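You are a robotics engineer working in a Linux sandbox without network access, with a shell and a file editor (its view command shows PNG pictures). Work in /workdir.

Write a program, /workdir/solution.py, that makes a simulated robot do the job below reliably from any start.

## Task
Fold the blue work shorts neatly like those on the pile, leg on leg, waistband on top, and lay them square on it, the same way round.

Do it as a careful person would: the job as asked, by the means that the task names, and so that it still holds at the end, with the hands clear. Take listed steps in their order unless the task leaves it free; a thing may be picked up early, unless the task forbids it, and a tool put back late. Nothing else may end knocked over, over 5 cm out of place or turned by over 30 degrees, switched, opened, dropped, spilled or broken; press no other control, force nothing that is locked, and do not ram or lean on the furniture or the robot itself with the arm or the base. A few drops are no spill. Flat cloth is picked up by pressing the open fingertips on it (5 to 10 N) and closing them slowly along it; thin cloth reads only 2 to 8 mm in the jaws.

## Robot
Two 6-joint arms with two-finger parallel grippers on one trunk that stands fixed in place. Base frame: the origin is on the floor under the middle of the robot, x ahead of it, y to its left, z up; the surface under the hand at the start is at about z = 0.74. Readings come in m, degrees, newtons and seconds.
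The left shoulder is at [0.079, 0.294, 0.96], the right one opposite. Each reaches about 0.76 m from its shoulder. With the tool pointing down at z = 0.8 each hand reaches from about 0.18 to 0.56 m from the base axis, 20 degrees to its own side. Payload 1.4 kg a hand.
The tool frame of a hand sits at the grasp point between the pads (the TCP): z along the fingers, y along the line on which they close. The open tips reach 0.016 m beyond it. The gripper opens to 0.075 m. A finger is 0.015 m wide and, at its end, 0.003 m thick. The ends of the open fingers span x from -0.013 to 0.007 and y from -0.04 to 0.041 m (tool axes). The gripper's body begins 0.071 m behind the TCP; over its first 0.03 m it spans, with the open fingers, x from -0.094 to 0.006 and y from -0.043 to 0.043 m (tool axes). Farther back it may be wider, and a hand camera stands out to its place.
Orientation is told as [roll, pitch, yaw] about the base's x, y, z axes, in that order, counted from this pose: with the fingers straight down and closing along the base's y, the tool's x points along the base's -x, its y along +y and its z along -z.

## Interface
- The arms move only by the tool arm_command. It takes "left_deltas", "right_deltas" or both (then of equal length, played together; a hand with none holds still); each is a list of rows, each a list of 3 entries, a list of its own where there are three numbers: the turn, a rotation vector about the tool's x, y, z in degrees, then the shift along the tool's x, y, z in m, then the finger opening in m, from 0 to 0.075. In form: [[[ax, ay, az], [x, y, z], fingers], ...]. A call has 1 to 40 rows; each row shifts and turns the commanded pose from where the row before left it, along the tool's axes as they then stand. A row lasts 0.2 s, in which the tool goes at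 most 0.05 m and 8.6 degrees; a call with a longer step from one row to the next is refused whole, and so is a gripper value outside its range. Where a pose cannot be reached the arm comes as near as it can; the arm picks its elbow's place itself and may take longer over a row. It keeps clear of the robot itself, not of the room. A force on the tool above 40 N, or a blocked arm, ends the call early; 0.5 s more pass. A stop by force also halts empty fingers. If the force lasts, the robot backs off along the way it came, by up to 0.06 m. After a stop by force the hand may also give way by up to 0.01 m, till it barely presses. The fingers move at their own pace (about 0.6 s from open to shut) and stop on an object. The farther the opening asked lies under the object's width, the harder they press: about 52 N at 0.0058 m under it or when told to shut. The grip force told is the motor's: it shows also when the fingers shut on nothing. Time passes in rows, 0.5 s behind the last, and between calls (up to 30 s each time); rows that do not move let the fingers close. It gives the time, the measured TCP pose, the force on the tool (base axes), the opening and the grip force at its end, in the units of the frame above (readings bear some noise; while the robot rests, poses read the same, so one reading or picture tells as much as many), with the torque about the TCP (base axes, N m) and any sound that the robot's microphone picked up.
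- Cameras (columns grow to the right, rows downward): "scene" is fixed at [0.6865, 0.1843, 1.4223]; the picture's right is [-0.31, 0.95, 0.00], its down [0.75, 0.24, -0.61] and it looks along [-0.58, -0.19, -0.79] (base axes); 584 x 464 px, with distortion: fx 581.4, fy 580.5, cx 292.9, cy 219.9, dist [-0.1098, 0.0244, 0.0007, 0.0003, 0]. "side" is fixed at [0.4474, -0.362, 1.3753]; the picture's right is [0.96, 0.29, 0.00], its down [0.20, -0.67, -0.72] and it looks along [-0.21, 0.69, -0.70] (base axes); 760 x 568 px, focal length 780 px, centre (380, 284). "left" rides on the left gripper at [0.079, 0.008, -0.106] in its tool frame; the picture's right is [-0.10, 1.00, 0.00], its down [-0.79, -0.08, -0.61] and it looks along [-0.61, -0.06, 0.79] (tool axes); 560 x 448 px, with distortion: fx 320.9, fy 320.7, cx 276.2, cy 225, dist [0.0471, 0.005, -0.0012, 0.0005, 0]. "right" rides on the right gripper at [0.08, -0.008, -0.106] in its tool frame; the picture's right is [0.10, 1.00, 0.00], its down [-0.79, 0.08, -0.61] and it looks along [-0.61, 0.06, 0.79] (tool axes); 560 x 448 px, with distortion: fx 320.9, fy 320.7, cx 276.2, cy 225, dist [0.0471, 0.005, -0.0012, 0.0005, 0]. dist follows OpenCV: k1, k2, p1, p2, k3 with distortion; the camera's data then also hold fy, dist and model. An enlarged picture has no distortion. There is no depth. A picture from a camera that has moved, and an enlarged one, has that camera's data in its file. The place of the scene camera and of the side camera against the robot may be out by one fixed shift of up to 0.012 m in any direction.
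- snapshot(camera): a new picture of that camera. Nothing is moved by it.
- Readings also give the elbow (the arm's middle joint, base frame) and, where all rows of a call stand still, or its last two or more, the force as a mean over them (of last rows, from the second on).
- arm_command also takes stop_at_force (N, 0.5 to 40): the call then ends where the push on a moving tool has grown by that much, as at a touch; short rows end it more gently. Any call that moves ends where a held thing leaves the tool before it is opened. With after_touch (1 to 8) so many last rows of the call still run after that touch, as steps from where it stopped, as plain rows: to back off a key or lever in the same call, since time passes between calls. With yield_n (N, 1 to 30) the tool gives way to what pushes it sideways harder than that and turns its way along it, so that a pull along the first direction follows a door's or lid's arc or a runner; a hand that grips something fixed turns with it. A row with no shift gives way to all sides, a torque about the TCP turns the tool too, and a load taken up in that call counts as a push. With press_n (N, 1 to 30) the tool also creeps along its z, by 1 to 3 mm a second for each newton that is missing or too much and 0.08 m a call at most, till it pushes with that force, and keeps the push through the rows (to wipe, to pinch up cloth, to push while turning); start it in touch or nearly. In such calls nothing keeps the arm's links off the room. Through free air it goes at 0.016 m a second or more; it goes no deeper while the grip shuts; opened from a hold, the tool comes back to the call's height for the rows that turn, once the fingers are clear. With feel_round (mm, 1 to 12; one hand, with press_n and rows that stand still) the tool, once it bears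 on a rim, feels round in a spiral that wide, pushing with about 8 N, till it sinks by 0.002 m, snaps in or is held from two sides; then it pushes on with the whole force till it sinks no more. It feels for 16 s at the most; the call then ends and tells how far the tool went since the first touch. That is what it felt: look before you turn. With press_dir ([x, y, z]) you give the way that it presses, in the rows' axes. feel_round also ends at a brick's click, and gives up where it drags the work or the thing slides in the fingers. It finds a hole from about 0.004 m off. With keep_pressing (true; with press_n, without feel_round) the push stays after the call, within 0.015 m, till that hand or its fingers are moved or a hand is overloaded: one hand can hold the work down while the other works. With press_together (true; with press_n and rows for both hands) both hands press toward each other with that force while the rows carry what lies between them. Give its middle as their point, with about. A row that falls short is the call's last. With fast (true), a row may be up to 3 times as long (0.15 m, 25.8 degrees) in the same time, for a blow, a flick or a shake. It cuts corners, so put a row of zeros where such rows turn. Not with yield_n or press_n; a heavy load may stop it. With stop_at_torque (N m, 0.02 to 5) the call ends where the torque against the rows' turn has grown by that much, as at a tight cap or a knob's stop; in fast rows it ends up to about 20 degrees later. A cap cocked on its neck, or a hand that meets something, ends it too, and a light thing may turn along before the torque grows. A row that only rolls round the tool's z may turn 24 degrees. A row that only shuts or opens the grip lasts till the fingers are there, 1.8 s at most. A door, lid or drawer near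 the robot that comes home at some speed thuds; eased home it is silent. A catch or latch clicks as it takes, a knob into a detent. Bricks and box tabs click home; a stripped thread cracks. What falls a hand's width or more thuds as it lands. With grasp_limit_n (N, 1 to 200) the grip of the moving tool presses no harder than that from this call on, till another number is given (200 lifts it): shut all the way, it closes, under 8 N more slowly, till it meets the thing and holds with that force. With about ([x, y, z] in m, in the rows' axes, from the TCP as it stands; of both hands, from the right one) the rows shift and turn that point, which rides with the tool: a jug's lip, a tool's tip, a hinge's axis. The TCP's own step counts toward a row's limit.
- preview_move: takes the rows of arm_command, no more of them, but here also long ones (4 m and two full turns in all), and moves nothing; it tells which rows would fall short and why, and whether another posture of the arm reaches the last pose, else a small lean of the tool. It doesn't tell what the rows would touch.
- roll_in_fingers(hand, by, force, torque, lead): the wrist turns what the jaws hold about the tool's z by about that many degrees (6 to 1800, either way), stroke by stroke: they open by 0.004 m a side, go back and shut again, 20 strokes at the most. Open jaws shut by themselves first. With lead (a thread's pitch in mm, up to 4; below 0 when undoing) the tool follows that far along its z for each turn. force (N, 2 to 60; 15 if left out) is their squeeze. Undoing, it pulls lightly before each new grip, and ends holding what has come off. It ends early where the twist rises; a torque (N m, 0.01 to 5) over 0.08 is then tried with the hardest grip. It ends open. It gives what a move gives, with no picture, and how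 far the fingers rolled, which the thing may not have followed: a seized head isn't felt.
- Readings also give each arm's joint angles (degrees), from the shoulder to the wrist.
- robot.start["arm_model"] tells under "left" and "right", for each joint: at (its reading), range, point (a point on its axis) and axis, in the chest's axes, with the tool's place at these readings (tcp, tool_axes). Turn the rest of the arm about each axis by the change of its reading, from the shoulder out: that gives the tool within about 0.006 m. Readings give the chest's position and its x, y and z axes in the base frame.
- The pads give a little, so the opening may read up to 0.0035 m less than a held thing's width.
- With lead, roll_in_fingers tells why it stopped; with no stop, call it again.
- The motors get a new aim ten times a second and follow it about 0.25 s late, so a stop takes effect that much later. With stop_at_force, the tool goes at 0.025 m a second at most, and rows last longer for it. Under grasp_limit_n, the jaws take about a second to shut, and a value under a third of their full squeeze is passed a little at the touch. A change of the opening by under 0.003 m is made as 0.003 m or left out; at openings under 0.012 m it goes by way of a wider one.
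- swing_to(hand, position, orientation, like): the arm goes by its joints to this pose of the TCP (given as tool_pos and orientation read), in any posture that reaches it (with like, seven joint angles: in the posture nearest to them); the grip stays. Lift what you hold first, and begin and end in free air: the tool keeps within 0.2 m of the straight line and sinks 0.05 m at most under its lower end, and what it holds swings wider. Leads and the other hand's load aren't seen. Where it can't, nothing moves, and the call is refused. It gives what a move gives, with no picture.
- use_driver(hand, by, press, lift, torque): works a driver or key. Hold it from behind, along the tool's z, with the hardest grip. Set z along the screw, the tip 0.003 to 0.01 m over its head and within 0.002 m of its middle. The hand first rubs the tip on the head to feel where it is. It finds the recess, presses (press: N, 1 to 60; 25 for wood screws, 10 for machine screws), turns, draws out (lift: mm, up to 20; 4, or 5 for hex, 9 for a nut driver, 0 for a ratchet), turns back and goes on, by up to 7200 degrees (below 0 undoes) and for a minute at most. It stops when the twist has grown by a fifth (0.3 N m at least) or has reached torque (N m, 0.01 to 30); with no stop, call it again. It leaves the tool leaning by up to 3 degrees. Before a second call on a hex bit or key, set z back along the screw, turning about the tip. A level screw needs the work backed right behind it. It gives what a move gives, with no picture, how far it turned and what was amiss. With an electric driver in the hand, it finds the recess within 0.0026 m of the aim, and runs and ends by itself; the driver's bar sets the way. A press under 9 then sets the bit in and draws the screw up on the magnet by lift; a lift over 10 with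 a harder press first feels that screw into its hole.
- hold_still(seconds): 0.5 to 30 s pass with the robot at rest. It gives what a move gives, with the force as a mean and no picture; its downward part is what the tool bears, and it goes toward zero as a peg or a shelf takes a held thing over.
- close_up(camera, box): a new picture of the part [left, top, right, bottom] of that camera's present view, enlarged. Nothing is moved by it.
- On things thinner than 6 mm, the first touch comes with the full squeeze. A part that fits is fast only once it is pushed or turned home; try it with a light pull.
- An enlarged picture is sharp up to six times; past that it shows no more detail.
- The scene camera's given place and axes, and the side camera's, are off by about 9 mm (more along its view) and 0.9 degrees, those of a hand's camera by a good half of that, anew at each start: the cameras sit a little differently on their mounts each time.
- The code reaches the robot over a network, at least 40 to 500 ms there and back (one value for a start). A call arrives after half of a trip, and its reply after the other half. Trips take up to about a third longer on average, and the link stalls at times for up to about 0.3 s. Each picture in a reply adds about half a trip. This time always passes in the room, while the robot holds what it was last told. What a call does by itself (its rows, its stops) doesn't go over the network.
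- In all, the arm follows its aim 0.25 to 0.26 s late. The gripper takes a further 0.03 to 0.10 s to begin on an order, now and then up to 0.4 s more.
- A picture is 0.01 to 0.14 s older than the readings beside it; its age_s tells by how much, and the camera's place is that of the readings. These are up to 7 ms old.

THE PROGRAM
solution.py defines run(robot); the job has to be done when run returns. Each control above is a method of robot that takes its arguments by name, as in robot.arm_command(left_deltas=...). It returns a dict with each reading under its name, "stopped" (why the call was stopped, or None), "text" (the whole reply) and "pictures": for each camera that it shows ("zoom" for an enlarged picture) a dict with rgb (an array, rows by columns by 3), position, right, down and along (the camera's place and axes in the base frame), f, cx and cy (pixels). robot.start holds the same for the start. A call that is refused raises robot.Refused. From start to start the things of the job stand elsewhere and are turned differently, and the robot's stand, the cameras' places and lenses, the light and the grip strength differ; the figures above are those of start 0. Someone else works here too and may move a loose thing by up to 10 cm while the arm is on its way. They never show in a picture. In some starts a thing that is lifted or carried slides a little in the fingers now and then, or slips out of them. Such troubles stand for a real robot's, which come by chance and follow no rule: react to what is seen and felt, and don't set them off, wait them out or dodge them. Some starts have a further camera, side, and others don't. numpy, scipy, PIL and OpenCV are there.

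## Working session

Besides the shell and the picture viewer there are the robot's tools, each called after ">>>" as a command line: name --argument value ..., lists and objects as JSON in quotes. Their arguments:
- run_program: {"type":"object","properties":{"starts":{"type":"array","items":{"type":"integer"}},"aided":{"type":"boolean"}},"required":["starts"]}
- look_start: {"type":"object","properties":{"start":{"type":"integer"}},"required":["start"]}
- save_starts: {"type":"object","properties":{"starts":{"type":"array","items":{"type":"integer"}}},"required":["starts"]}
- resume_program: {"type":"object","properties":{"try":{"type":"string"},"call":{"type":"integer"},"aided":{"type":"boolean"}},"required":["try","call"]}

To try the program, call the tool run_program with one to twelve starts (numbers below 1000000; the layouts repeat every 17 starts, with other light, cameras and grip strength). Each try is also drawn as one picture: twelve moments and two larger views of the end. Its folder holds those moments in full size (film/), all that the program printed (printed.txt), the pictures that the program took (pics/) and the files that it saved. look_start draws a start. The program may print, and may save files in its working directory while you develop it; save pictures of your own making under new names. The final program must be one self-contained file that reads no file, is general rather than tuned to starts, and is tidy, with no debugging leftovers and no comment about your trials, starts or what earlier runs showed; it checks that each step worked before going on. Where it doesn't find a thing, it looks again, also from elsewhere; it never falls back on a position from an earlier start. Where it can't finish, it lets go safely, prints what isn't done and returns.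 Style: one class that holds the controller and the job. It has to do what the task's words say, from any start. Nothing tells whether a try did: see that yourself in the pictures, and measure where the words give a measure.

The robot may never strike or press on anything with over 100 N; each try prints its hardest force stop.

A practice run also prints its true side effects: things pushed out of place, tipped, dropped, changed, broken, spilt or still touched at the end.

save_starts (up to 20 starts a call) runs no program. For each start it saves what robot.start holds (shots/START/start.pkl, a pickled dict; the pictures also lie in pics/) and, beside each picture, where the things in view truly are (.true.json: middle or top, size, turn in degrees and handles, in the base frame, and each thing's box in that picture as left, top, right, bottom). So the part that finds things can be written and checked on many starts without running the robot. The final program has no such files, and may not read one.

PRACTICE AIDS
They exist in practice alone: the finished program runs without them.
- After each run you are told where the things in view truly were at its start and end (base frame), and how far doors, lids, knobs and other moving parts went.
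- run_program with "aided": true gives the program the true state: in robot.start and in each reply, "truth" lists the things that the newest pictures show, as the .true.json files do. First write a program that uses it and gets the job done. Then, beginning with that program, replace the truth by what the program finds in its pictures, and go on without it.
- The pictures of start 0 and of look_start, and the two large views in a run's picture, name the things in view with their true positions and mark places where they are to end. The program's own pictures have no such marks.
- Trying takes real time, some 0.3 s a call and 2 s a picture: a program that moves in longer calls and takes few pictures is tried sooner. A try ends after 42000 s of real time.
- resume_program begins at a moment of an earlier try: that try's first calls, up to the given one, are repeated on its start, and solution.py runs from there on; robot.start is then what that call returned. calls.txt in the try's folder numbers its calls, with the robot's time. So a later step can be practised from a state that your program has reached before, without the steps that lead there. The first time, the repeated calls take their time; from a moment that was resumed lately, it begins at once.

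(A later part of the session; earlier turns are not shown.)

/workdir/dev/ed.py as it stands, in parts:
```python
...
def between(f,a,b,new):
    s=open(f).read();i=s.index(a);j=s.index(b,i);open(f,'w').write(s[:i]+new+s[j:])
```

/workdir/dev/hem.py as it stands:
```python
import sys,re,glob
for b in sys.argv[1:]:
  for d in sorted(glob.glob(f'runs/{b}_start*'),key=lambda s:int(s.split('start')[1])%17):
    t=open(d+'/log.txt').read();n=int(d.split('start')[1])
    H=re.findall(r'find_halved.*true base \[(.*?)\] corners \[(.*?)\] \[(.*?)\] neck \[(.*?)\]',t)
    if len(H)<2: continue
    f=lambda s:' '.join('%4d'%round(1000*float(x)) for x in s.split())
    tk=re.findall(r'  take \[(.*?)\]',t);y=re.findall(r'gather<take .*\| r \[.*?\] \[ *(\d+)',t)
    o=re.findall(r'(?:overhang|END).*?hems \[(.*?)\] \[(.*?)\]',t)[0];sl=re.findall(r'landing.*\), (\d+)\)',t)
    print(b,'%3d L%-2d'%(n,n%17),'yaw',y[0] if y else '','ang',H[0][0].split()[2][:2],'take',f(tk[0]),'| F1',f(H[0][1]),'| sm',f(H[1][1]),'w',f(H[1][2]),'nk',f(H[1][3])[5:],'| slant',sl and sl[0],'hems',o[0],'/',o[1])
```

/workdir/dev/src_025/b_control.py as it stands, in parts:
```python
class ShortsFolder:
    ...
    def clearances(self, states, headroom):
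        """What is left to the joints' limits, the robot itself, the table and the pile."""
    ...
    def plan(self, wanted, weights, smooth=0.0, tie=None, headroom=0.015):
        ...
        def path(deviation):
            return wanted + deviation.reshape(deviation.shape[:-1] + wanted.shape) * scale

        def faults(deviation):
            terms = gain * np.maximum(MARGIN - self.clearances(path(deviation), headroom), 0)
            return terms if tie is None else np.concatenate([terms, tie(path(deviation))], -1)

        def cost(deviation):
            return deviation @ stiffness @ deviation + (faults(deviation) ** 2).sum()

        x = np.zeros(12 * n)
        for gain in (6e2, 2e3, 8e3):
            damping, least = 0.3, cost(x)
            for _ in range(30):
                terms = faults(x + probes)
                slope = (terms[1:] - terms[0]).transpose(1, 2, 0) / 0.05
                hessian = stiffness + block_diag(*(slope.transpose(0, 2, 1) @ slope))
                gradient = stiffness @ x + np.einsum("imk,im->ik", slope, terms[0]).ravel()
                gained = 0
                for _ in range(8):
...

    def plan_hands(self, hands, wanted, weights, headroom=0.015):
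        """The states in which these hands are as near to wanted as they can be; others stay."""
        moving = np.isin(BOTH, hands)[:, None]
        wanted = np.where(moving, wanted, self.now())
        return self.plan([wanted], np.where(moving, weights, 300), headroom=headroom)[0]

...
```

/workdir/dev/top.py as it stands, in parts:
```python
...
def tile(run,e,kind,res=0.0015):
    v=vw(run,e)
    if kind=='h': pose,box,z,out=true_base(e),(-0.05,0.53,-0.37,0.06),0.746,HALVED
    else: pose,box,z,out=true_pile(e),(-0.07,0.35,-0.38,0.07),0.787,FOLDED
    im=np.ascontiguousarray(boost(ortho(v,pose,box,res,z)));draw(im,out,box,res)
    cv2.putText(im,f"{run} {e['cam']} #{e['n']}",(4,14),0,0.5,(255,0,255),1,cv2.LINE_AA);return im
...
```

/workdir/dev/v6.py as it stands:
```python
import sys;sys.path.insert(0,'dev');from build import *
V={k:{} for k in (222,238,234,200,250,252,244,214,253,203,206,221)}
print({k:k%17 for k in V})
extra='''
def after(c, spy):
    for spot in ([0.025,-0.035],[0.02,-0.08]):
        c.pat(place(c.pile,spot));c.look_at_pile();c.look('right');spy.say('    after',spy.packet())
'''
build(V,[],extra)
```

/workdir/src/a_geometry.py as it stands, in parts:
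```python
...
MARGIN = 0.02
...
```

```bash
cd /workdir; python3 - <<'E'
import sys;sys.path.insert(0,'dev');from ed import *
between(C,"        x = np.zeros(12 * n)\n        for gain in","    def plan_hands",'''        def descend(x, gain):
            damping, least = 0.3, cost(x, gain)
            for _ in range(30):
                terms = faults(x + probes, gain)
                slope = (terms[1:] - terms[0]).transpose(1, 2, 0) / 0.05
                hessian = stiffness + block_diag(*(slope.transpose(0, 2, 1) @ slope))
                gradient = stiffness @ x + np.einsum("imk,im->ik", slope, terms[0]).ravel()
                gained = 0
                for _ in range(8):
                    trial = x - np.linalg.solve(hessian + damping * np.eye(len(x)), gradient)
                    gained = least - cost(trial, gain)
                    if gained > 0:
                        x, least, damping = trial, least - gained, damping / 3
                        break
                    damping *= 4
                if gained <= 2e-3 * least:
                    break
            return x

        found = []
        for lean in (0, -15, 15):
            x = np.tile([0, 0, 0, 0, 0, lean], 2 * n)
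            for gain in (6e2, 2e3, 8e3):
                x = descend(x, gain)
            found.append((self.clearances(path(x), headroom).min(), lean, path(x)))
            if found[-1][0] > MARGIN / 2:
                break
        return max(found)[-1]

''')
sub(C,"def faults(deviation):","def faults(deviation, gain):")
sub(C,"""        def cost(deviation):
            return deviation @ stiffness @ deviation + (faults(deviation) ** 2).sum()""","""        def cost(deviation, gain):
            return deviation @ stiffness @ deviation + (faults(deviation, gain) ** 2).sum()""")
E
python3 dev/v6.py; OMP_NUM_THREADS=1 python3 dev/fake3.py 222 | cut -c1-200; grep -E -A2 "take<take_hem" tmp/f222/log.txt | cut -c1-190 | head -20
```

```text
{222: 1, 238: 0, 234: 13, 200: 13, 250: 12, 252: 14, 244: 6, 214: 10, 253: 15, 203: 16, 206: 2, 221: 0}
{} t=177 None
222 cpu 15 tip err [5.429 3.315 1.881 0.85  0.421 0.142] pile err [-0.002 -0.003 -0.1  ]
variant {}
#1 survey<run t=5 w=0 | l [0.31 0.28 0.93] [ 34. -27. -15.] F[-1.  0.  1.] w0.0750 | r [ 0.34 -0.27  1.04] [100. -28.   5.] F[-1. -0. -0.] w0.0750
#6 survey<run t=8 w=1 | l [0.28 0.02 0.96] [ 45. -19.   6.] F[-1.  0.  1.] w0.0750 | r [ 0.37 -0.44  0.93] [49. 14. 34.] F[-1. -0. -0.] w0.0750
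#11 survey<run t=14 w=1 | l [0.3  0.02 0.92] [-94.  19.  -0.] F[-1.  0.  1.] w0.0750 | r [ 0.3  -0.42  1.  ] [-60.   0.  12.] F[-1. -0. -0.] w0.0750
#16 survey<run t=18 w=2 | l [0.32 0.45 0.95] [-32. -12.  20.] F[-1.  0.  1.] w0.0750 | r [0.32 0.   0.93] [-48.  15.  10.] F[-1. -0. -0.] w0.0750
#21 survey<run t=22 w=2 | l [0.43 0.37 1.  ] [-78.   8.  24.] F[-1.  0.  1.] w0.0750 | r [ 0.37 -0.38  0.98] [49. 10. 30.] F[-1. -0. -0.] w0.0750
    fit@25 survey<run [ 0.193 -0.112 -0.135] from [ 0.2   -0.119  0.   ] seen 1.00 bare 0.00 |
    fit@25 find_pile<survey [ 0.191 -0.456 -1.537] from [ 0.192 -0.447  0.   ] seen 0.85 bare 0.01 | None
    joints [[0.3, 0.3, -0.1, -0.1, -1.1, -2.1], [-0.5, -0.5, 0.1, 6.1, 3.4, -3.0]] mount [[0.0, 0.0, 0.0], [0.0, 0.0, 0.0]]
#26 take<take_hem t=27 w=4 | r [0.253 0.189 0.792] [74.  0.  4.] F[-1. -0. -0.] w0.0600
    fit@30 take<take_hem [ 0.193 -0.112 -0.149] from [ 0.193 -0.112 -0.135] seen 1.00 bare 0.00 |
#31 touch<take t=28 w=5 | r [0.253 0.189 0.75 ] [74.  0.  4.] F[-1. -0. -0.] w0.0600
#32 touch<take t=29 w=5 | r [0.253 0.189 0.742] [74.  0.  4.] F[-1. -0. -0.] w0.0600
#33 touch<take t=30 w=5 | r [0.253 0.189 0.743] [74.  0.  4.] F[-1. -0. -0.] w0.0600
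#34 gather<take t=33 w=5 | r [0.279 0.181 0.742] [74.  0.  4.] F[-1. -0. -0.] w0.0040
     take [0.088 0.293]
#35 rise<take_waist t=34 w=5 | r [0.278 0.179 0.762] [74. -0.  4.] F[-1. -0. -0.] w0.0040
#36 take_waist<fold_leg_on_leg t=35 w=5 | r [0.286 0.088 0.791] [76. -5. 27.] F[-1. -0. -0.] w0.0040
#37 take<take_waist t=38 w=6 | l [0.631 0.08  0.792] [-20.  -0.  29.] F[-1.  0.  1.] w0.0450
    fit@41 take<take_waist [ 0.195 -0.113 -0.057] from [ 0.193 -0.112 -0.135] seen 0.66 bare 0.00 |
#42 touch<take t=39 w=6 | l [0.633 0.08  0.75 ] [-20.   0.  30.] F[-1.  0.  1.] w0.0450
#43 touch<take t=41 w=6 | l [0.633 0.08  0.746] [-20.   0.  30.] F[-1.  0.  1.] w0.0450
#44 touch<take t=42 w=6 | l [0.633 0.08  0.746] [-20.   0.  30.] F[-1.  0.  1.] w0.0450
#45 gather<take t=44 w=6 | l [0.627 0.062 0.746] [-20.   0.  30.] F[-1.  0.  1.] w0.0040
     take [0.43  0.172]
#46 fold_leg_on_leg<run t=46 w=7 | l [0.554 0.268 0.849] [-23.  -5.  37.] F[-1.  0.  1.] w0.0040 | r [0.21  0.199 0.923] [78. -1. 34.] F[-1. -0. -0.] w0.0040
    fit@50 find_base<fold_leg_on_leg [ 0.204 -0.019 17.265] from [ 0.2   -0.009 18.4  ] seen 0.78 bare 0.00 |
#51 fold_leg_on_leg<run t=48 w=7 | l [0.524 0.303 0.849] [-22.  -3.  35.] F[-1.  0.  1.] w0.0040 | r [0.189 0.201 0.923] [77. -1. 30.] F[-1. -0. -0.] w0.0040
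    fit@55 find_base<fold_leg_on_leg [ 0.204 -0.019 22.04 ] from [ 0.2   -0.009 23.2  ] seen 0.74 bare 0.00 |
#56 fold_leg_on_leg<run t=51 w=8 | l [0.628 0.079 0.85 ] [-3.  8. 42.] F[-1.  0.  1.] w0.0040 | r [ 0.321 -0.097  0.926] [45. 17. 13.] F[-1. -0. -0.] w0.0040
    fit@60 find_base<fold_leg_on_leg [ 0.204 -0.018 21.987] from [ 0.204 -0.019 22.04 ] seen 0.38 bare 0.00 |
#61 fold_leg_on_leg<run t=54 w=8 | l [ 0.659 -0.002  0.756] [-3.  2. 48.] F[-1.  0.  1.] w0.0040 | r [ 0.375 -0.239  0.761] [22. 30.  1.] F[-1. -0. -0.] w0.0040
#62 let_go<fold_leg_on_leg t=55 w=8 | l [ 0.659 -0.002  0.756] [-3.  2. 48.] F[-1.  0.  1.] w0.0500 | r [ 0.375 -0.239  0.761] [22. 30.  1.] F[-1. -0. -0.] w0.0500
#63 rise<let_go t=56 w=9 | l [ 0.657 -0.001  0.826] [-4.  2. 49.] F[-1.  0.  1.] w0.0500 | r [ 0.375 -0.239  0.831] [22. 30.  1.] F[-1. -0. -0.] w0.0500
#64 find_halved<fold_leg_on_leg t=60 w=9 | l [0.463 0.187 0.995] [-56.  10.   5.] F[-1.  0.  1.] w0.0750 | r [ 0.34  -0.233  0.996] [24. -2. -3.] F[-1. -0. -0.] w0.0750
    fit@68 find<find_halved [ 0.205 -0.019 22.159] from [ 0.204 -0.018 21.987] seen 1.00 bare 0.00 |
#69 smooth_edge<run t=65 w=10 | l [0.422 0.032 0.772] [-58.   0.  30.] F[-1.  0.  1.] w0.0750 | r [ 0.557 -0.013  0.772] [-78.   0. -18.] F[-1. -0. -0.] w0.0750
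#70 touch<smooth_edge t=66 w=10 | l [0.422 0.032 0.75 ] [-58.   0.  30.] F[-1.  0.  1.] w0.0750
#71 touch<smooth_edge t=67 w=10 | l [0.422 0.032 0.746] [-58.   0.  30.] F[-1.  0.  1.] w0.0750
#72 touch<smooth_edge t=68 w=10 | l [0.422 0.032 0.746] [-58.   0.  30.] F[-1.  0.  1.] w0.0750
#73 touch<smooth_edge t=69 w=10 | r [ 0.557 -0.013  0.75 ] [-77.   0. -18.] F[-1. -0. -0.] w0.0750
#74 touch<smooth_edge t=70 w=10 | r [ 0.557 -0.013  0.743] [-77.   0. -18.] F[-1. -0. -0.] w0.0750
#75 touch<smooth_edge t=71 w=10 | r [ 0.557 -0.013  0.743] [-77.   0. -18.] F[-1. -0. -0.] w0.0750
#76 smooth_edge<run t=74 w=10 | r [ 0.622 -0.17   0.749] [-97.   0. -25.] F[-1. -0. -0.] w0.0750
#77 rise<smooth_edge t=75 w=10 | r [ 0.62  -0.17   0.809] [-98.   1. -25.] F[-1. -0. -0.] w0.0750
#78 smooth_edge<run t=77 w=10 | r [ 0.448 -0.087  0.772] [-68.   0. -13.] F[-1. -0. -0.] w0.0750
#79 touch<smooth_edge t=78 w=10 | r [ 0.448 -0.087  0.75 ] [-68.   0. -13.] F[-1. -0. -0.] w0.0750
#80 touch<smooth_edge t=79 w=10 | r [ 0.449 -0.087  0.744] [-68.   0. -13.] F[-1. -0. -0.] w0.0750
#81 touch<smooth_edge t=80 w=10 | r [ 0.449 -0.087  0.744] [-68.   0. -13.] F[-1. -0. -0.] w0.0750
#82 smooth_edge<run t=83 w=10 | r [ 0.514 -0.249  0.75 ] [-68.   0. -13.] F[-1. -0. -0.] w0.0750
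#83 rise<smooth_edge t=84 w=10 | r [ 0.514 -0.249  0.81 ] [-68.   0. -13.] F[-1. -0. -0.] w0.0750
#84 rise<smooth_edge t=85 w=10 | l [0.422 0.032 0.786] [-58.   0.  30.] F[-1.  0.  1.] w0.0750
#85 smooth_edge<run t=88 w=10 | l [ 0.341 -0.061  0.772] [-58.   0.  30.] F[-1.  0.  1.] w0.0450 | r [ 0.359 -0.199  0.772] [-68.   0. -10.] F[-1. -0. -0.] w0.0450
#86 touch<smooth_edge t=88 w=10 | l [ 0.341 -0.061  0.75 ] [-58.   0.  30.] F[-1.  0.  1.] w0.0450
#87 touch<smooth_edge t=90 w=10 | l [ 0.341 -0.061  0.746] [-58.   0.  30.] F[-1.  0.  1.] w0.0450
#88 touch<smooth_edge t=91 w=10 | l [ 0.341 -0.061  0.746] [-58.   0.  30.] F[-1.  0.  1.] w0.0450
#89 touch<smooth_edge t=92 w=10 | r [ 0.359 -0.199  0.75 ] [-68.   0. -10.] F[-1. -0. -0.] w0.0450
#90 touch<smooth_edge t=93 w=10 | r [ 0.359 -0.199  0.745] [-68.   0. -10.] F[-1. -0. -0.] w0.0450
#91 touch<smooth_edge t=94 w=10 | r [ 0.359 -0.199  0.745] [-68.   0. -10.] F[-1. -0. -0.] w0.0450
#92 smooth_edge<run t=96 w=10 | r [ 0.355 -0.335  0.751] [-68.   0. -10.] F[-1. -0. -0.] w0.0450
#93 rise<smooth_edge t=97 w=10 | r [ 0.355 -0.335  0.811] [-68.   0. -10.] F[-1. -0. -0.] w0.0450
#94 rise<smooth_edge t=99 w=10 | l [ 0.341 -0.061  0.806] [-58.   0.  30.] F[-1.  0.  1.] w0.0450
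#95 find_halved<smooth_edge t=103 w=11 | l [0.464 0.188 0.995] [-57.  11.   4.] F[-1.  0.  1.] w0.0750 | r [ 0.341 -0.233  0.996] [24. -2. -3.] F[-1. -0. -0.] w0.0750
    fit@99 find<find_halved [ 0.205 -0.019 22.135] from [ 0.205 -0.019 22.159] seen 1.00 bare 0.01 |
#100 look_at_pile<fold_onto_pile t=108 w=11 | r [ 0.317 -0.512  0.997] [-99.   7.  -7.] F[-1. -0. -0.] w0.0750
    fit@104 find<fold_onto_pile [ 0.191 -0.456 -1.574] from [ 0.191 -0.456 -1.537] seen 0.83 bare 0.00 | None
#105 take_across<fold_onto_pile t=112 w=12 | l [0.411 0.035 0.785] [-68.   0.  35.] F[-1.  0.  1.] w0.0750 | r [ 0.5   -0.184  0.785] [-68.  -0.   0.] F[-1. -0. -0.] w0.0750
    fit@109 take_across<fold_onto_pile [ 0.204 -0.018 22.162] from [ 0.205 -0.019 22.135] seen 0.73 bare 0.01 |
#110 touch<take_across t=113 w=12 | l [0.411 0.035 0.753] [-68.   0.  35.] F[-1.  0.  1.] w0.0750
#111 touch<take_across t=114 w=12 | l [0.411 0.035 0.746] [-68.   0.  35.] F[-1.  0.  1.] w0.0750
#112 touch<take_across t=115 w=12 | l [0.411 0.035 0.746] [-68.   0.  35.] F[-1.  0.  1.] w0.0750
#113 touch<take_across t=116 w=12 | r [ 0.5   -0.184  0.753] [-68.  -0.   0.] F[-1. -0. -0.] w0.0750
#114 touch<take_across t=117 w=12 | r [ 0.5   -0.184  0.743] [-68.  -0.   0.] F[-1. -0. -0.] w0.0750
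#115 touch<take_across t=118 w=12 | r [ 0.5   -0.184  0.744] [-68.  -0.   0.] F[-1. -0. -0.] w0.0750
#116 gather<take_across t=122 w=12 | r [ 0.5   -0.184  0.744] [-68.  -0.   0.] F[-1. -0. -0.] w0.0040
#117 gather<take_across t=125 w=12 | l [0.411 0.035 0.746] [-68.   0.  35.] F[-1.  0.  1.] w0.0040
     take_across [[ 0.211 -0.028] [ 0.211 -0.265]]
    fit@121 fold_onto_pile<run [ 0.191 -0.456 -1.584] from [ 0.191 -0.456 -1.574] seen 0.52 bare 0.00 | None
     landing (array([ 0.232, -0.387, -1.574]), 26) [ 0.191 -0.456 -1.574]
#122 fold_onto_pile<run t=127 w=13 | l [0.412 0.024 0.885] [-67.  -2.  44.] F[-1.  0.  1.] w0.0040 | r [ 0.503 -0.194  0.885] [-67.  15.  10.] F[-1. -0. -0.] w0.0040
#123 fold_onto_pile<run t=131 w=13 | l [ 0.498 -0.328  1.037] [-61.  -4.  89.] F[-1.  0.  1.] w0.0040 | r [ 0.587 -0.522  1.14 ] [-64.  29.  50.] F[-1. -0. -0.] w0.0040
#124 fold_onto_pile<run t=135 w=13 | l [ 0.365 -0.391  0.889] [-64.   7.  81.] F[-1.  0.  1.] w0.0040 | r [ 0.453 -0.584  0.993] [-66.  33.  37.] F[-1. -0. -0.] w0.0040
#125 fold_onto_pile<run t=139 w=13 | l [ 0.261 -0.416  0.799] [-87.  11.  65.] F[-1.  0.  1.] w0.0040 | r [ 0.255 -0.653  0.792] [-92.  47.   7.] F[-1. -0. -0.] w0.0040
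#126 let_go<fold_onto_pile t=140 w=13 | l [ 0.261 -0.416  0.799] [-87.  11.  65.] F[-1.  0.  1.] w0.0600
#127 rise<let_go t=141 w=13 | l [ 0.261 -0.414  0.869] [-87.  11.  65.] F[-1.  0.  1.] w0.0600
#128 tow<fold_onto_pile t=144 w=13 | r [ 0.207 -0.728  0.792] [-92.  47.   7.] F[-1. -0. -0.] w0.0040
#129 let_go<fold_onto_pile t=145 w=13 | r [ 0.207 -0.728  0.792] [-92.  47.   7.] F[-1. -0. -0.] w0.0600
#130 rise<let_go t=146 w=13 | r [ 0.207 -0.728  0.862] [-92.  47.   7.] F[-1. -0. -0.] w0.0600
#131 fold_onto_pile<run t=151 w=13 | l [0.43 0.37 1.  ] [-78.   8.  24.] F[-1.  0.  1.] w0.0750
#132 pat<fold_onto_pile t=154 w=14 | r [ 0.207 -0.728  0.824] [-92.   0.   0.] F[-1. -0. -0.] w0.0150
#133 touch<pat t=155 w=14 | r [ 0.207 -0.728  0.792] [-92.  -0.   0.] F[-1. -0. -0.] w0.0150
#134 touch<pat t=156 w=14 | r [ 0.207 -0.729  0.743] [-92.  -0.   0.] F[-1. -0. -0.] w0.0150
#135 rise<pat t=157 w=14 | r [ 0.206 -0.727  0.822] [-92.   0.   0.] F[-1. -0. -0.] w0.0150
#136 look_at_pile<square_up t=161 w=14 | r [ 0.317 -0.512  0.997] [-99.   7.  -8.] F[-1. -0. -0.] w0.0750
    overhang [ -5.   1.  -4. -13.] None
#138 pat<run t=163 w=14 | r [ 0.215 -0.492  0.824] [-92.  -0.   0.] F[-1. -0. -0.] w0.0150
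#139 touch<pat t=164 w=14 | r [ 0.215 -0.492  0.792] [-92.  -0.   0.] F[-1. -0. -0.] w0.0150
#140 touch<pat t=165 w=14 | r [ 0.216 -0.492  0.745] [-92.  -0.   0.] F[-1. -0. -0.] w0.0150
#141 rise<pat t=166 w=14 | r [ 0.216 -0.492  0.825] [-92.  -0.   0.] F[-1. -0. -0.] w0.0150
#142 look_at_pile<run t=169 w=14 | r [ 0.317 -0.512  0.997] [-99.   7.  -8.] F[-1. -0. -0.] w0.0750
    after None
#144 pat<run t=171 w=15 | r [ 0.209 -0.537  0.824] [-92.  -0.   0.] F[-1. -0. -0.] w0.0150
#145 touch<pat t=172 w=15 | r [ 0.209 -0.537  0.792] [-92.  -0.   0.] F[-1. -0. -0.] w0.0150
#146 touch<pat t=173 w=15 | r [ 0.209 -0.537  0.744] [-92.  -0.   0.] F[-1. -0. -0.] w0.0150
#147 rise<pat t=174 w=15 | r [ 0.209 -0.537  0.824] [-92.  -0.   0.] F[-1. -0. -0.] w0.0150
#148 look_at_pile<run t=177 w=15 | r [ 0.317 -0.512  0.997] [-99.   7.  -8.] F[-1. -0. -0.] w0.0750
    after None
END None
#26 take<take_hem t=27 w=4 | r [0.253 0.189 0.792] [74.  0.  4.] F[-1. -0. -0.] w0.0600 
    fit@30 take<take_hem [ 0.193 -0.112 -0.149] from [ 0.193 -0.112 -0.135] seen 1.00 bare 0.00 | 
#31 touch<take t=28 w=5 | r [0.253 0.189 0.75 ] [74.  0.  4.] F[-1. -0. -0.] w0.0600 
#32 touch<take t=29 w=5 | r [0.253 0.189 0.742] [74.  0.  4.] F[-1. -0. -0.] w0.0600 
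```

>>> run_program --starts '[222,238,234,200,250,252,244,214,253,203,206,221]' --aided true

```text
start 222: the program ran to its end; ended at 263 s after 148 calls; force stops 0; side effects: none; picture: runs/026_start222/film.png
truly, at the start (base frame, m): blue work shorts middle [0.433, -0.11, 0.743], its own corners (two of the hem, then the upper outer ends) [[0.195, 0.207, 0.746], [0.195, -0.427, 0.746], [0.675, -0.308, 0.747], [0.674, 0.085, 0.751]], the middle of its top edge [0.675, -0.11, 0.742], 100% lying open; yellow duster middle [0.342, 0.358, 0.756], its own corners [[0.371, 0.33, 0.743], [0.343, 0.224, 0.741], [0.268, 0.376, 0.766], [0.403, 0.457, 0.741]], 28% lying open; folded blue shorts middle [0.328, -0.615, 0.764], turned -89.0 degrees; folded blue shorts middle [0.333, -0.609, 0.748], turned -91.0 degrees
truly, at the end (base frame, m): blue work shorts middle [0.313, -0.584, 0.781], its own corners (two of the hem, then the upper outer ends) [[0.387, -0.734, 0.775], [0.399, -0.768, 0.771], [0.472, -0.627, 0.776], [0.447, -0.633, 0.801]], the middle of its top edge [0.449, -0.447, 0.791], 31% lying open; folded blue shorts middle [0.328, -0.615, 0.764], turned -89.0 degrees; yellow duster middle [0.342, 0.358, 0.756], its own corners [[0.371, 0.33, 0.743], [0.343, 0.224, 0.741], [0.268, 0.376, 0.766], [0.403, 0.457, 0.741]], 28% lying open; folded blue shorts middle [0.333, -0.609, 0.748], turned -91.0 degrees
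{} t=262 hems [ 196 -279] [ 207 -313] waist [ 283 -173] [ 258 -179] neck [263   7] box [ 5 -3] [  12 -274] [ 207 -313] [263  10] top 0.803

start 238: the program ran to its end; ended at 286 s after 162 calls; force stops 0; side effects: none; picture: runs/026_start238/film.png
truly, at the start (base frame, m): blue work shorts middle [0.433, 0.09, 0.743], its own corners (two of the hem, then the upper outer ends) [[0.195, 0.407, 0.746], [0.195, -0.227, 0.746], [0.675, -0.108, 0.747], [0.674, 0.285, 0.751]], the middle of its top edge [0.675, 0.09, 0.742], 100% lying open; yellow duster middle [0.342, 0.558, 0.756], its own corners [[0.371, 0.53, 0.743], [0.343, 0.424, 0.741], [0.268, 0.576, 0.766], [0.403, 0.657, 0.741]], 28% lying open; folded blue shorts middle [0.419, -0.413, 0.764], turned -84.0 degrees; folded blue shorts middle [0.424, -0.407, 0.748], turned -87.0 degrees
truly, at the end (base frame, m): blue work shorts middle [0.409, -0.392, 0.781], its own corners (two of the hem, then the upper outer ends) [[0.476, -0.551, 0.773], [0.51, -0.552, 0.78], [0.567, -0.426, 0.776], [0.55, -0.434, 0.8]], the middle of its top edge [0.541, -0.247, 0.795], 31% lying open; folded blue shorts middle [0.419, -0.413, 0.764], turned -84.0 degrees; folded blue shorts middle [0.424, -0.407, 0.748], turned -87.0 degrees; yellow duster middle [0.342, 0.558, 0.756], its own corners [[0.371, 0.53, 0.743], [0.343, 0.424, 0.741], [0.268, 0.576, 0.766], [0.403, 0.657, 0.741]], 28% lying open
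{} t=286 hems [ 181 -302] [ 215 -306] waist [ 285 -187] [ 267 -193] neck [278  -6] box [ 11 -10] [   9 -276] [ 215 -306] [279  -2] top 0.802

start 234: the program ran to its end; ended at 245 s after 156 calls; force stops 0; side effects: none; picture: runs/026_start234/film.png
truly, at the start (base frame, m): blue work shorts middle [0.483, -0.11, 0.743], its own corners (two of the hem, then the upper outer ends) [[0.245, 0.207, 0.746], [0.245, -0.427, 0.746], [0.725, -0.308, 0.747], [0.724, 0.085, 0.751]], the middle of its top edge [0.725, -0.11, 0.742], 100% lying open; yellow duster middle [0.392, 0.358, 0.756], its own corners [[0.421, 0.33, 0.743], [0.393, 0.224, 0.741], [0.318, 0.376, 0.766], [0.453, 0.457, 0.741]], 28% lying open; folded blue shorts middle [0.425, -0.615, 0.764], turned -86.0 degrees; folded blue shorts middle [0.43, -0.609, 0.748], turned -89.0 degrees
truly, at the end (base frame, m): blue work shorts middle [0.419, -0.596, 0.781], its own corners (two of the hem, then the upper outer ends) [[0.452, -0.698, 0.773], [0.495, -0.776, 0.763], [0.574, -0.65, 0.774], [0.556, -0.65, 0.796]], the middle of its top edge [0.561, -0.461, 0.789], 31% lying open; yellow duster middle [0.392, 0.358, 0.756], its own corners [[0.421, 0.33, 0.743], [0.393, 0.224, 0.741], [0.318, 0.376, 0.766], [0.453, 0.457, 0.741]], 28% lying open; folded blue shorts middle [0.425, -0.615, 0.764], turned -86.0 degrees; folded blue shorts middle [0.43, -0.609, 0.748], turned -89.0 degrees; black caddy middle [0.435, 0.66, 0.753], turned 0.0 degrees
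{} t=244 hems [ 160 -243] [ 198 -324] waist [ 285 -204] [ 267 -203] neck [285 -14] box [25 -4] [   8 -272] [ 198 -324] [285 -14] top 0.803

start 200: the program ran to its end; ended at 272 s after 159 calls; force stops 0; side effects: none; picture: runs/026_start200/film.png
truly, at the start (base frame, m): blue work shorts middle [0.483, -0.11, 0.743], its own corners (two of the hem, then the upper outer ends) [[0.245, 0.207, 0.746], [0.245, -0.427, 0.746], [0.725, -0.308, 0.747], [0.724, 0.085, 0.751]], the middle of its top edge [0.725, -0.11, 0.742], 100% lying open; yellow duster middle [0.392, 0.358, 0.756], its own corners [[0.421, 0.33, 0.743], [0.393, 0.224, 0.741], [0.318, 0.376, 0.766], [0.453, 0.457, 0.741]], 28% lying open; folded blue shorts middle [0.425, -0.615, 0.764], turned -86.0 degrees; folded blue shorts middle [0.43, -0.609, 0.748], turned -89.0 degrees
truly, at the end (base frame, m): blue work shorts middle [0.41, -0.597, 0.782], its own corners (two of the hem, then the upper outer ends) [[0.494, -0.717, 0.774], [0.51, -0.759, 0.769], [0.557, -0.654, 0.775], [0.54, -0.655, 0.797]], the middle of its top edge [0.545, -0.467, 0.791], 30% lying open; yellow duster middle [0.392, 0.358, 0.756], its own corners [[0.421, 0.33, 0.743], [0.393, 0.224, 0.741], [0.318, 0.376, 0.766], [0.453, 0.457, 0.741]], 28% lying open; folded blue shorts middle [0.425, -0.615, 0.764], turned -86.0 degrees; folded blue shorts middle [0.43, -0.609, 0.748], turned -89.0 degrees; black caddy middle [0.435, 0.66, 0.753], turned 0.0 degrees
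{} t=272 hems [ 201 -265] [ 214 -308] waist [ 268 -207] [ 251 -206] neck [269 -19] box [19 -1] [  -4 -271] [ 214 -308] [270 -19] top 0.806

start 250: the program ran to its end; ended at 252 s after 146 calls; force stops 0; side effects: none; picture: runs/026_start250/film.png
truly, at the start (base frame, m): blue work shorts middle [0.433, -0.06, 0.743], its own corners (two of the hem, then the upper outer ends) [[0.195, 0.257, 0.746], [0.195, -0.377, 0.746], [0.675, -0.258, 0.747], [0.674, 0.135, 0.751]], the middle of its top edge [0.675, -0.06, 0.742], 100% lying open; yellow duster middle [0.342, 0.408, 0.756], its own corners [[0.371, 0.38, 0.743], [0.343, 0.274, 0.741], [0.268, 0.426, 0.766], [0.403, 0.507, 0.741]], 28% lying open
truly, at the end (base frame, m): blue work shorts middle [0.303, -0.544, 0.781], its own corners (two of the hem, then the upper outer ends) [[0.351, -0.701, 0.773], [0.387, -0.715, 0.774], [0.469, -0.601, 0.778], [0.449, -0.591, 0.799]], the middle of its top edge [0.457, -0.409, 0.789], 32% lying open; folded blue shorts middle [0.331, -0.569, 0.764], turned -86.0 degrees; yellow duster middle [0.342, 0.408, 0.756], its own corners [[0.371, 0.38, 0.743], [0.343, 0.274, 0.741], [0.268, 0.426, 0.766], [0.403, 0.507, 0.741]], 28% lying open; folded blue shorts middle [0.336, -0.563, 0.748], turned -89.0 degrees; red sealant bottle middle [0.203, 0.594, 0.775], turned 22.0 degrees; black caddy middle [0.385, 0.71, 0.753], turned 0.0 degrees; purple threadlocker bottle middle [0.203, 0.652, 0.775], turned 22.0 degrees
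{} t=252 hems [ 150 -292] [ 185 -308] waist [ 274 -200] [ 255 -189] neck [276  -8] box [0 0] [ -18 -258] [ 185 -308] [276  -8] top 0.803

start 252: the program ran to its end; ended at 227 s after 144 calls; force stops 0; side effects: none; picture: runs/026_start252/film.png
truly, at the start (base frame, m): blue work shorts middle [0.433, -0.06, 0.743], its own corners (two of the hem, then the upper outer ends) [[0.195, 0.257, 0.746], [0.195, -0.377, 0.746], [0.675, -0.258, 0.747], [0.674, 0.135, 0.751]], the middle of its top edge [0.675, -0.06, 0.742], 100% lying open; yellow duster middle [0.342, 0.408, 0.756], its own corners [[0.371, 0.38, 0.743], [0.343, 0.274, 0.741], [0.268, 0.426, 0.766], [0.403, 0.507, 0.741]], 28% lying open
truly, at the end (base frame, m): blue work shorts middle [0.363, -0.527, 0.781], its own corners (two of the hem, then the upper outer ends) [[0.43, -0.693, 0.773], [0.458, -0.708, 0.771], [0.524, -0.565, 0.777], [0.51, -0.562, 0.799]], the middle of its top edge [0.497, -0.375, 0.787], 32% lying open; folded blue shorts middle [0.382, -0.551, 0.764], turned -85.0 degrees; folded blue shorts middle [0.387, -0.545, 0.748], turned -87.0 degrees; yellow duster middle [0.342, 0.408, 0.756], its own corners [[0.371, 0.38, 0.743], [0.343, 0.274, 0.741], [0.268, 0.426, 0.766], [0.403, 0.507, 0.741]], 28% lying open; red sealant bottle middle [0.203, 0.594, 0.775], turned 22.0 degrees; purple threadlocker bottle middle [0.203, 0.652, 0.775], turned 22.0 degrees; black caddy middle [0.385, 0.71, 0.753], turned 0.0 degrees
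{} t=227 hems [ 174 -304] [ 201 -322] waist [ 279 -185] [ 266 -181] neck [269   7] box [ 9 -5] [  -5 -265] [ 201 -322] [269   7] top 0.801

start 244: the program ran to its end; ended at 285 s after 170 calls; force stops 0; side effects: none; picture: runs/026_start244/film.png
truly, at the start (base frame, m): blue work shorts middle [0.533, 0.09, 0.743], its own corners (two of the hem, then the upper outer ends) [[0.295, 0.407, 0.746], [0.295, -0.227, 0.746], [0.775, -0.108, 0.747], [0.774, 0.285, 0.751]], the middle of its top edge [0.775, 0.09, 0.742], 100% lying open; yellow duster middle [0.442, 0.558, 0.756], its own corners [[0.471, 0.53, 0.743], [0.443, 0.424, 0.741], [0.368, 0.576, 0.766], [0.503, 0.657, 0.741]], 28% lying open; folded blue shorts middle [0.426, -0.422, 0.764], turned -90.0 degrees; folded blue shorts middle [0.431, -0.416, 0.748], turned -93.0 degrees
truly, at the end (base frame, m): blue work shorts middle [0.411, -0.408, 0.781], its own corners (two of the hem, then the upper outer ends) [[0.447, -0.596, 0.76], [0.514, -0.564, 0.77], [0.568, -0.449, 0.775], [0.561, -0.464, 0.797]], the middle of its top edge [0.558, -0.272, 0.795], 34% lying open; folded blue shorts middle [0.425, -0.422, 0.764], turned -90.0 degrees; folded blue shorts middle [0.432, -0.416, 0.748], turned -93.0 degrees; yellow duster middle [0.442, 0.558, 0.756], its own corners [[0.471, 0.53, 0.743], [0.443, 0.424, 0.741], [0.368, 0.576, 0.766], [0.503, 0.657, 0.741]], 28% lying open
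{} t=284 hems [ 161 -332] [ 228 -300] waist [ 282 -186] [ 275 -201] neck [272  -9] box [  5 -18] [   2 -298] [ 228 -300] [273  -3] top 0.800

start 214: the program ran to its end; ended at 247 s after 158 calls; force stops 0; side effects: none; picture: runs/026_start214/film.png
truly, at the start (base frame, m): blue work shorts middle [0.483, 0.09, 0.743], its own corners (two of the hem, then the upper outer ends) [[0.245, 0.407, 0.746], [0.245, -0.227, 0.746], [0.725, -0.108, 0.747], [0.724, 0.285, 0.751]], the middle of its top edge [0.725, 0.09, 0.742], 100% lying open; folded blue shorts middle [0.413, -0.411, 0.764], turned -90.0 degrees; folded blue shorts middle [0.418, -0.405, 0.748], turned -92.0 degrees; yellow duster middle [0.392, 0.558, 0.756], its own corners [[0.421, 0.53, 0.743], [0.393, 0.424, 0.741], [0.317, 0.576, 0.766], [0.453, 0.657, 0.741]], 28% lying open
truly, at the end (base frame, m): blue work shorts middle [0.401, -0.389, 0.781], its own corners (two of the hem, then the upper outer ends) [[0.455, -0.559, 0.773], [0.476, -0.579, 0.769], [0.559, -0.44, 0.777], [0.537, -0.433, 0.804]], the middle of its top edge [0.548, -0.25, 0.786], 32% lying open; folded blue shorts middle [0.413, -0.411, 0.764], turned -90.0 degrees; folded blue shorts middle [0.419, -0.405, 0.748], turned -92.0 degrees; yellow duster middle [0.392, 0.558, 0.756], its own corners [[0.421, 0.53, 0.743], [0.393, 0.424, 0.741], [0.317, 0.576, 0.766], [0.453, 0.657, 0.741]], 28% lying open
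{} t=247 hems [ 181 -307] [ 202 -326] waist [ 285 -188] [ 263 -181] neck [274   2] box [19 -4] [   0 -262] [ 202 -326] [274   2] top 0.805

start 253: the program ran to its end; ended at 228 s after 144 calls; force stops 0; side effects: none; picture: runs/026_start253/film.png
truly, at the start (base frame, m): blue work shorts middle [0.433, -0.01, 0.743], its own corners (two of the hem, then the upper outer ends) [[0.195, 0.307, 0.746], [0.195, -0.327, 0.746], [0.675, -0.208, 0.747], [0.674, 0.185, 0.751]], the middle of its top edge [0.675, -0.01, 0.742], 100% lying open; folded blue shorts middle [0.33, -0.514, 0.764], turned -93.0 degrees; folded blue shorts middle [0.336, -0.509, 0.748], turned -96.0 degrees; yellow duster middle [0.342, 0.458, 0.756], its own corners [[0.371, 0.43, 0.743], [0.343, 0.324, 0.741], [0.268, 0.476, 0.766], [0.403, 0.557, 0.741]], 28% lying open
truly, at the end (base frame, m): blue work shorts middle [0.307, -0.497, 0.781], its own corners (two of the hem, then the upper outer ends) [[0.332, -0.678, 0.768], [0.365, -0.685, 0.77], [0.475, -0.557, 0.779], [0.457, -0.543, 0.798]], the middle of its top edge [0.47, -0.363, 0.785], 32% lying open; folded blue shorts middle [0.33, -0.514, 0.764], turned -93.0 degrees; folded blue shorts middle [0.336, -0.509, 0.748], turned -96.0 degrees; yellow duster middle [0.342, 0.458, 0.756], its own corners [[0.371, 0.43, 0.743], [0.343, 0.324, 0.741], [0.268, 0.476, 0.766], [0.403, 0.557, 0.741]], 28% lying open; red sealant bottle middle [0.203, 0.644, 0.775], turned 22.0 degrees
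{} t=227 hems [ 150 -322] [ 183 -327] waist [ 286 -194] [ 267 -181] neck [271   0] box [  13 -296] [ 183 -327] [271   0] [12 -6] top 0.809

start 203: the program ran to its end; ended at 216 s after 146 calls; force stops 0; side effects: none; picture: runs/026_start203/film.png
truly, at the start (base frame, m): blue work shorts middle [0.433, -0.01, 0.743], its own corners (two of the hem, then the upper outer ends) [[0.195, 0.307, 0.746], [0.195, -0.327, 0.746], [0.675, -0.208, 0.747], [0.674, 0.185, 0.751]], the middle of its top edge [0.675, -0.01, 0.742], 100% lying open; yellow duster middle [0.342, 0.458, 0.756], its own corners [[0.371, 0.43, 0.743], [0.343, 0.324, 0.741], [0.268, 0.476, 0.766], [0.403, 0.557, 0.741]], 28% lying open; folded blue shorts middle [0.345, -0.505, 0.764], turned -88.0 degrees; folded blue shorts middle [0.35, -0.498, 0.748], turned -91.0 degrees
truly, at the end (base frame, m): blue work shorts middle [0.321, -0.485, 0.781], its own corners (two of the hem, then the upper outer ends) [[0.366, -0.666, 0.773], [0.405, -0.655, 0.774], [0.483, -0.514, 0.775], [0.471, -0.549, 0.788]], the middle of its top edge [0.472, -0.355, 0.796], 32% lying open; folded blue shorts middle [0.345, -0.504, 0.764], turned -88.0 degrees; folded blue shorts middle [0.35, -0.498, 0.748], turned -91.0 degrees; yellow duster middle [0.342, 0.458, 0.756], its own corners [[0.371, 0.43, 0.743], [0.343, 0.324, 0.741], [0.268, 0.476, 0.766], [0.403, 0.557, 0.741]], 28% lying open; red sealant bottle middle [0.203, 0.644, 0.775], turned 22.0 degrees
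{} t=216 hems [ 154 -321] [ 194 -312] waist [ 277 -173] [ 263 -208] neck [271 -14] box [ 19 -11] [   4 -297] [ 194 -312] [270  -1] top 0.806

start 206: the program ran to its end; ended at 226 s after 147 calls; force stops 0; side effects: none; picture: runs/026_start206/film.png
truly, at the start (base frame, m): blue work shorts middle [0.433, -0.01, 0.743], its own corners (two of the hem, then the upper outer ends) [[0.195, 0.307, 0.746], [0.195, -0.327, 0.746], [0.675, -0.208, 0.747], [0.674, 0.185, 0.751]], the middle of its top edge [0.675, -0.01, 0.742], 100% lying open; folded blue shorts middle [0.365, -0.507, 0.764], turned -89.0 degrees; folded blue shorts middle [0.37, -0.5, 0.748], turned -92.0 degrees
truly, at the end (base frame, m): blue work shorts middle [0.344, -0.493, 0.781], its own corners (two of the hem, then the upper outer ends) [[0.381, -0.669, 0.766], [0.413, -0.677, 0.769], [0.516, -0.543, 0.777], [0.491, -0.529, 0.804]], the middle of its top edge [0.499, -0.35, 0.785], 33% lying open; folded blue shorts middle [0.365, -0.506, 0.764], turned -89.0 degrees; folded blue shorts middle [0.37, -0.5, 0.748], turned -92.0 degrees; yellow duster middle [0.342, 0.458, 0.756], its own corners [[0.371, 0.43, 0.743], [0.343, 0.324, 0.741], [0.268, 0.476, 0.766], [0.403, 0.557, 0.741]], 28% lying open; red sealant bottle middle [0.203, 0.644, 0.775], turned 22.0 degrees
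{} t=225 hems [ 152 -322] [ 184 -330] waist [ 289 -198] [ 265 -184] neck [276  -5] box [18 -6] [  -8 -289] [ 184 -330] [276  -5] top 0.806

start 221: the program ran to its end; ended at 222 s after 159 calls; force stops 0; side effects: none; picture: runs/026_start221/film.png
truly, at the start (base frame, m): blue work shorts middle [0.433, 0.09, 0.743], its own corners (two of the hem, then the upper outer ends) [[0.195, 0.407, 0.746], [0.195, -0.227, 0.746], [0.675, -0.108, 0.747], [0.674, 0.285, 0.751]], the middle of its top edge [0.675, 0.09, 0.742], 100% lying open; yellow duster middle [0.342, 0.558, 0.756], its own corners [[0.371, 0.53, 0.743], [0.343, 0.424, 0.741], [0.268, 0.576, 0.766], [0.403, 0.657, 0.741]], 28% lying open; folded blue shorts middle [0.419, -0.413, 0.764], turned -84.0 degrees; folded blue shorts middle [0.424, -0.407, 0.748], turned -87.0 degrees
truly, at the end (base frame, m): blue work shorts middle [0.406, -0.397, 0.781], its own corners (two of the hem, then the upper outer ends) [[0.465, -0.566, 0.773], [0.503, -0.569, 0.771], [0.572, -0.434, 0.776], [0.549, -0.426, 0.802]], the middle of its top edge [0.539, -0.244, 0.787], 33% lying open; folded blue shorts middle [0.419, -0.413, 0.764], turned -84.0 degrees; folded blue shorts middle [0.424, -0.407, 0.748], turned -87.0 degrees; yellow duster middle [0.342, 0.558, 0.756], its own corners [[0.371, 0.53, 0.743], [0.343, 0.424, 0.741], [0.268, 0.576, 0.766], [0.403, 0.657, 0.741]], 28% lying open
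{} t=221 hems [ 169 -315] [ 206 -322] waist [ 289 -195] [ 267 -185] neck [276  -3] box [20 -3] [   0 -275] [ 206 -322] [276  -3] top 0.805
```

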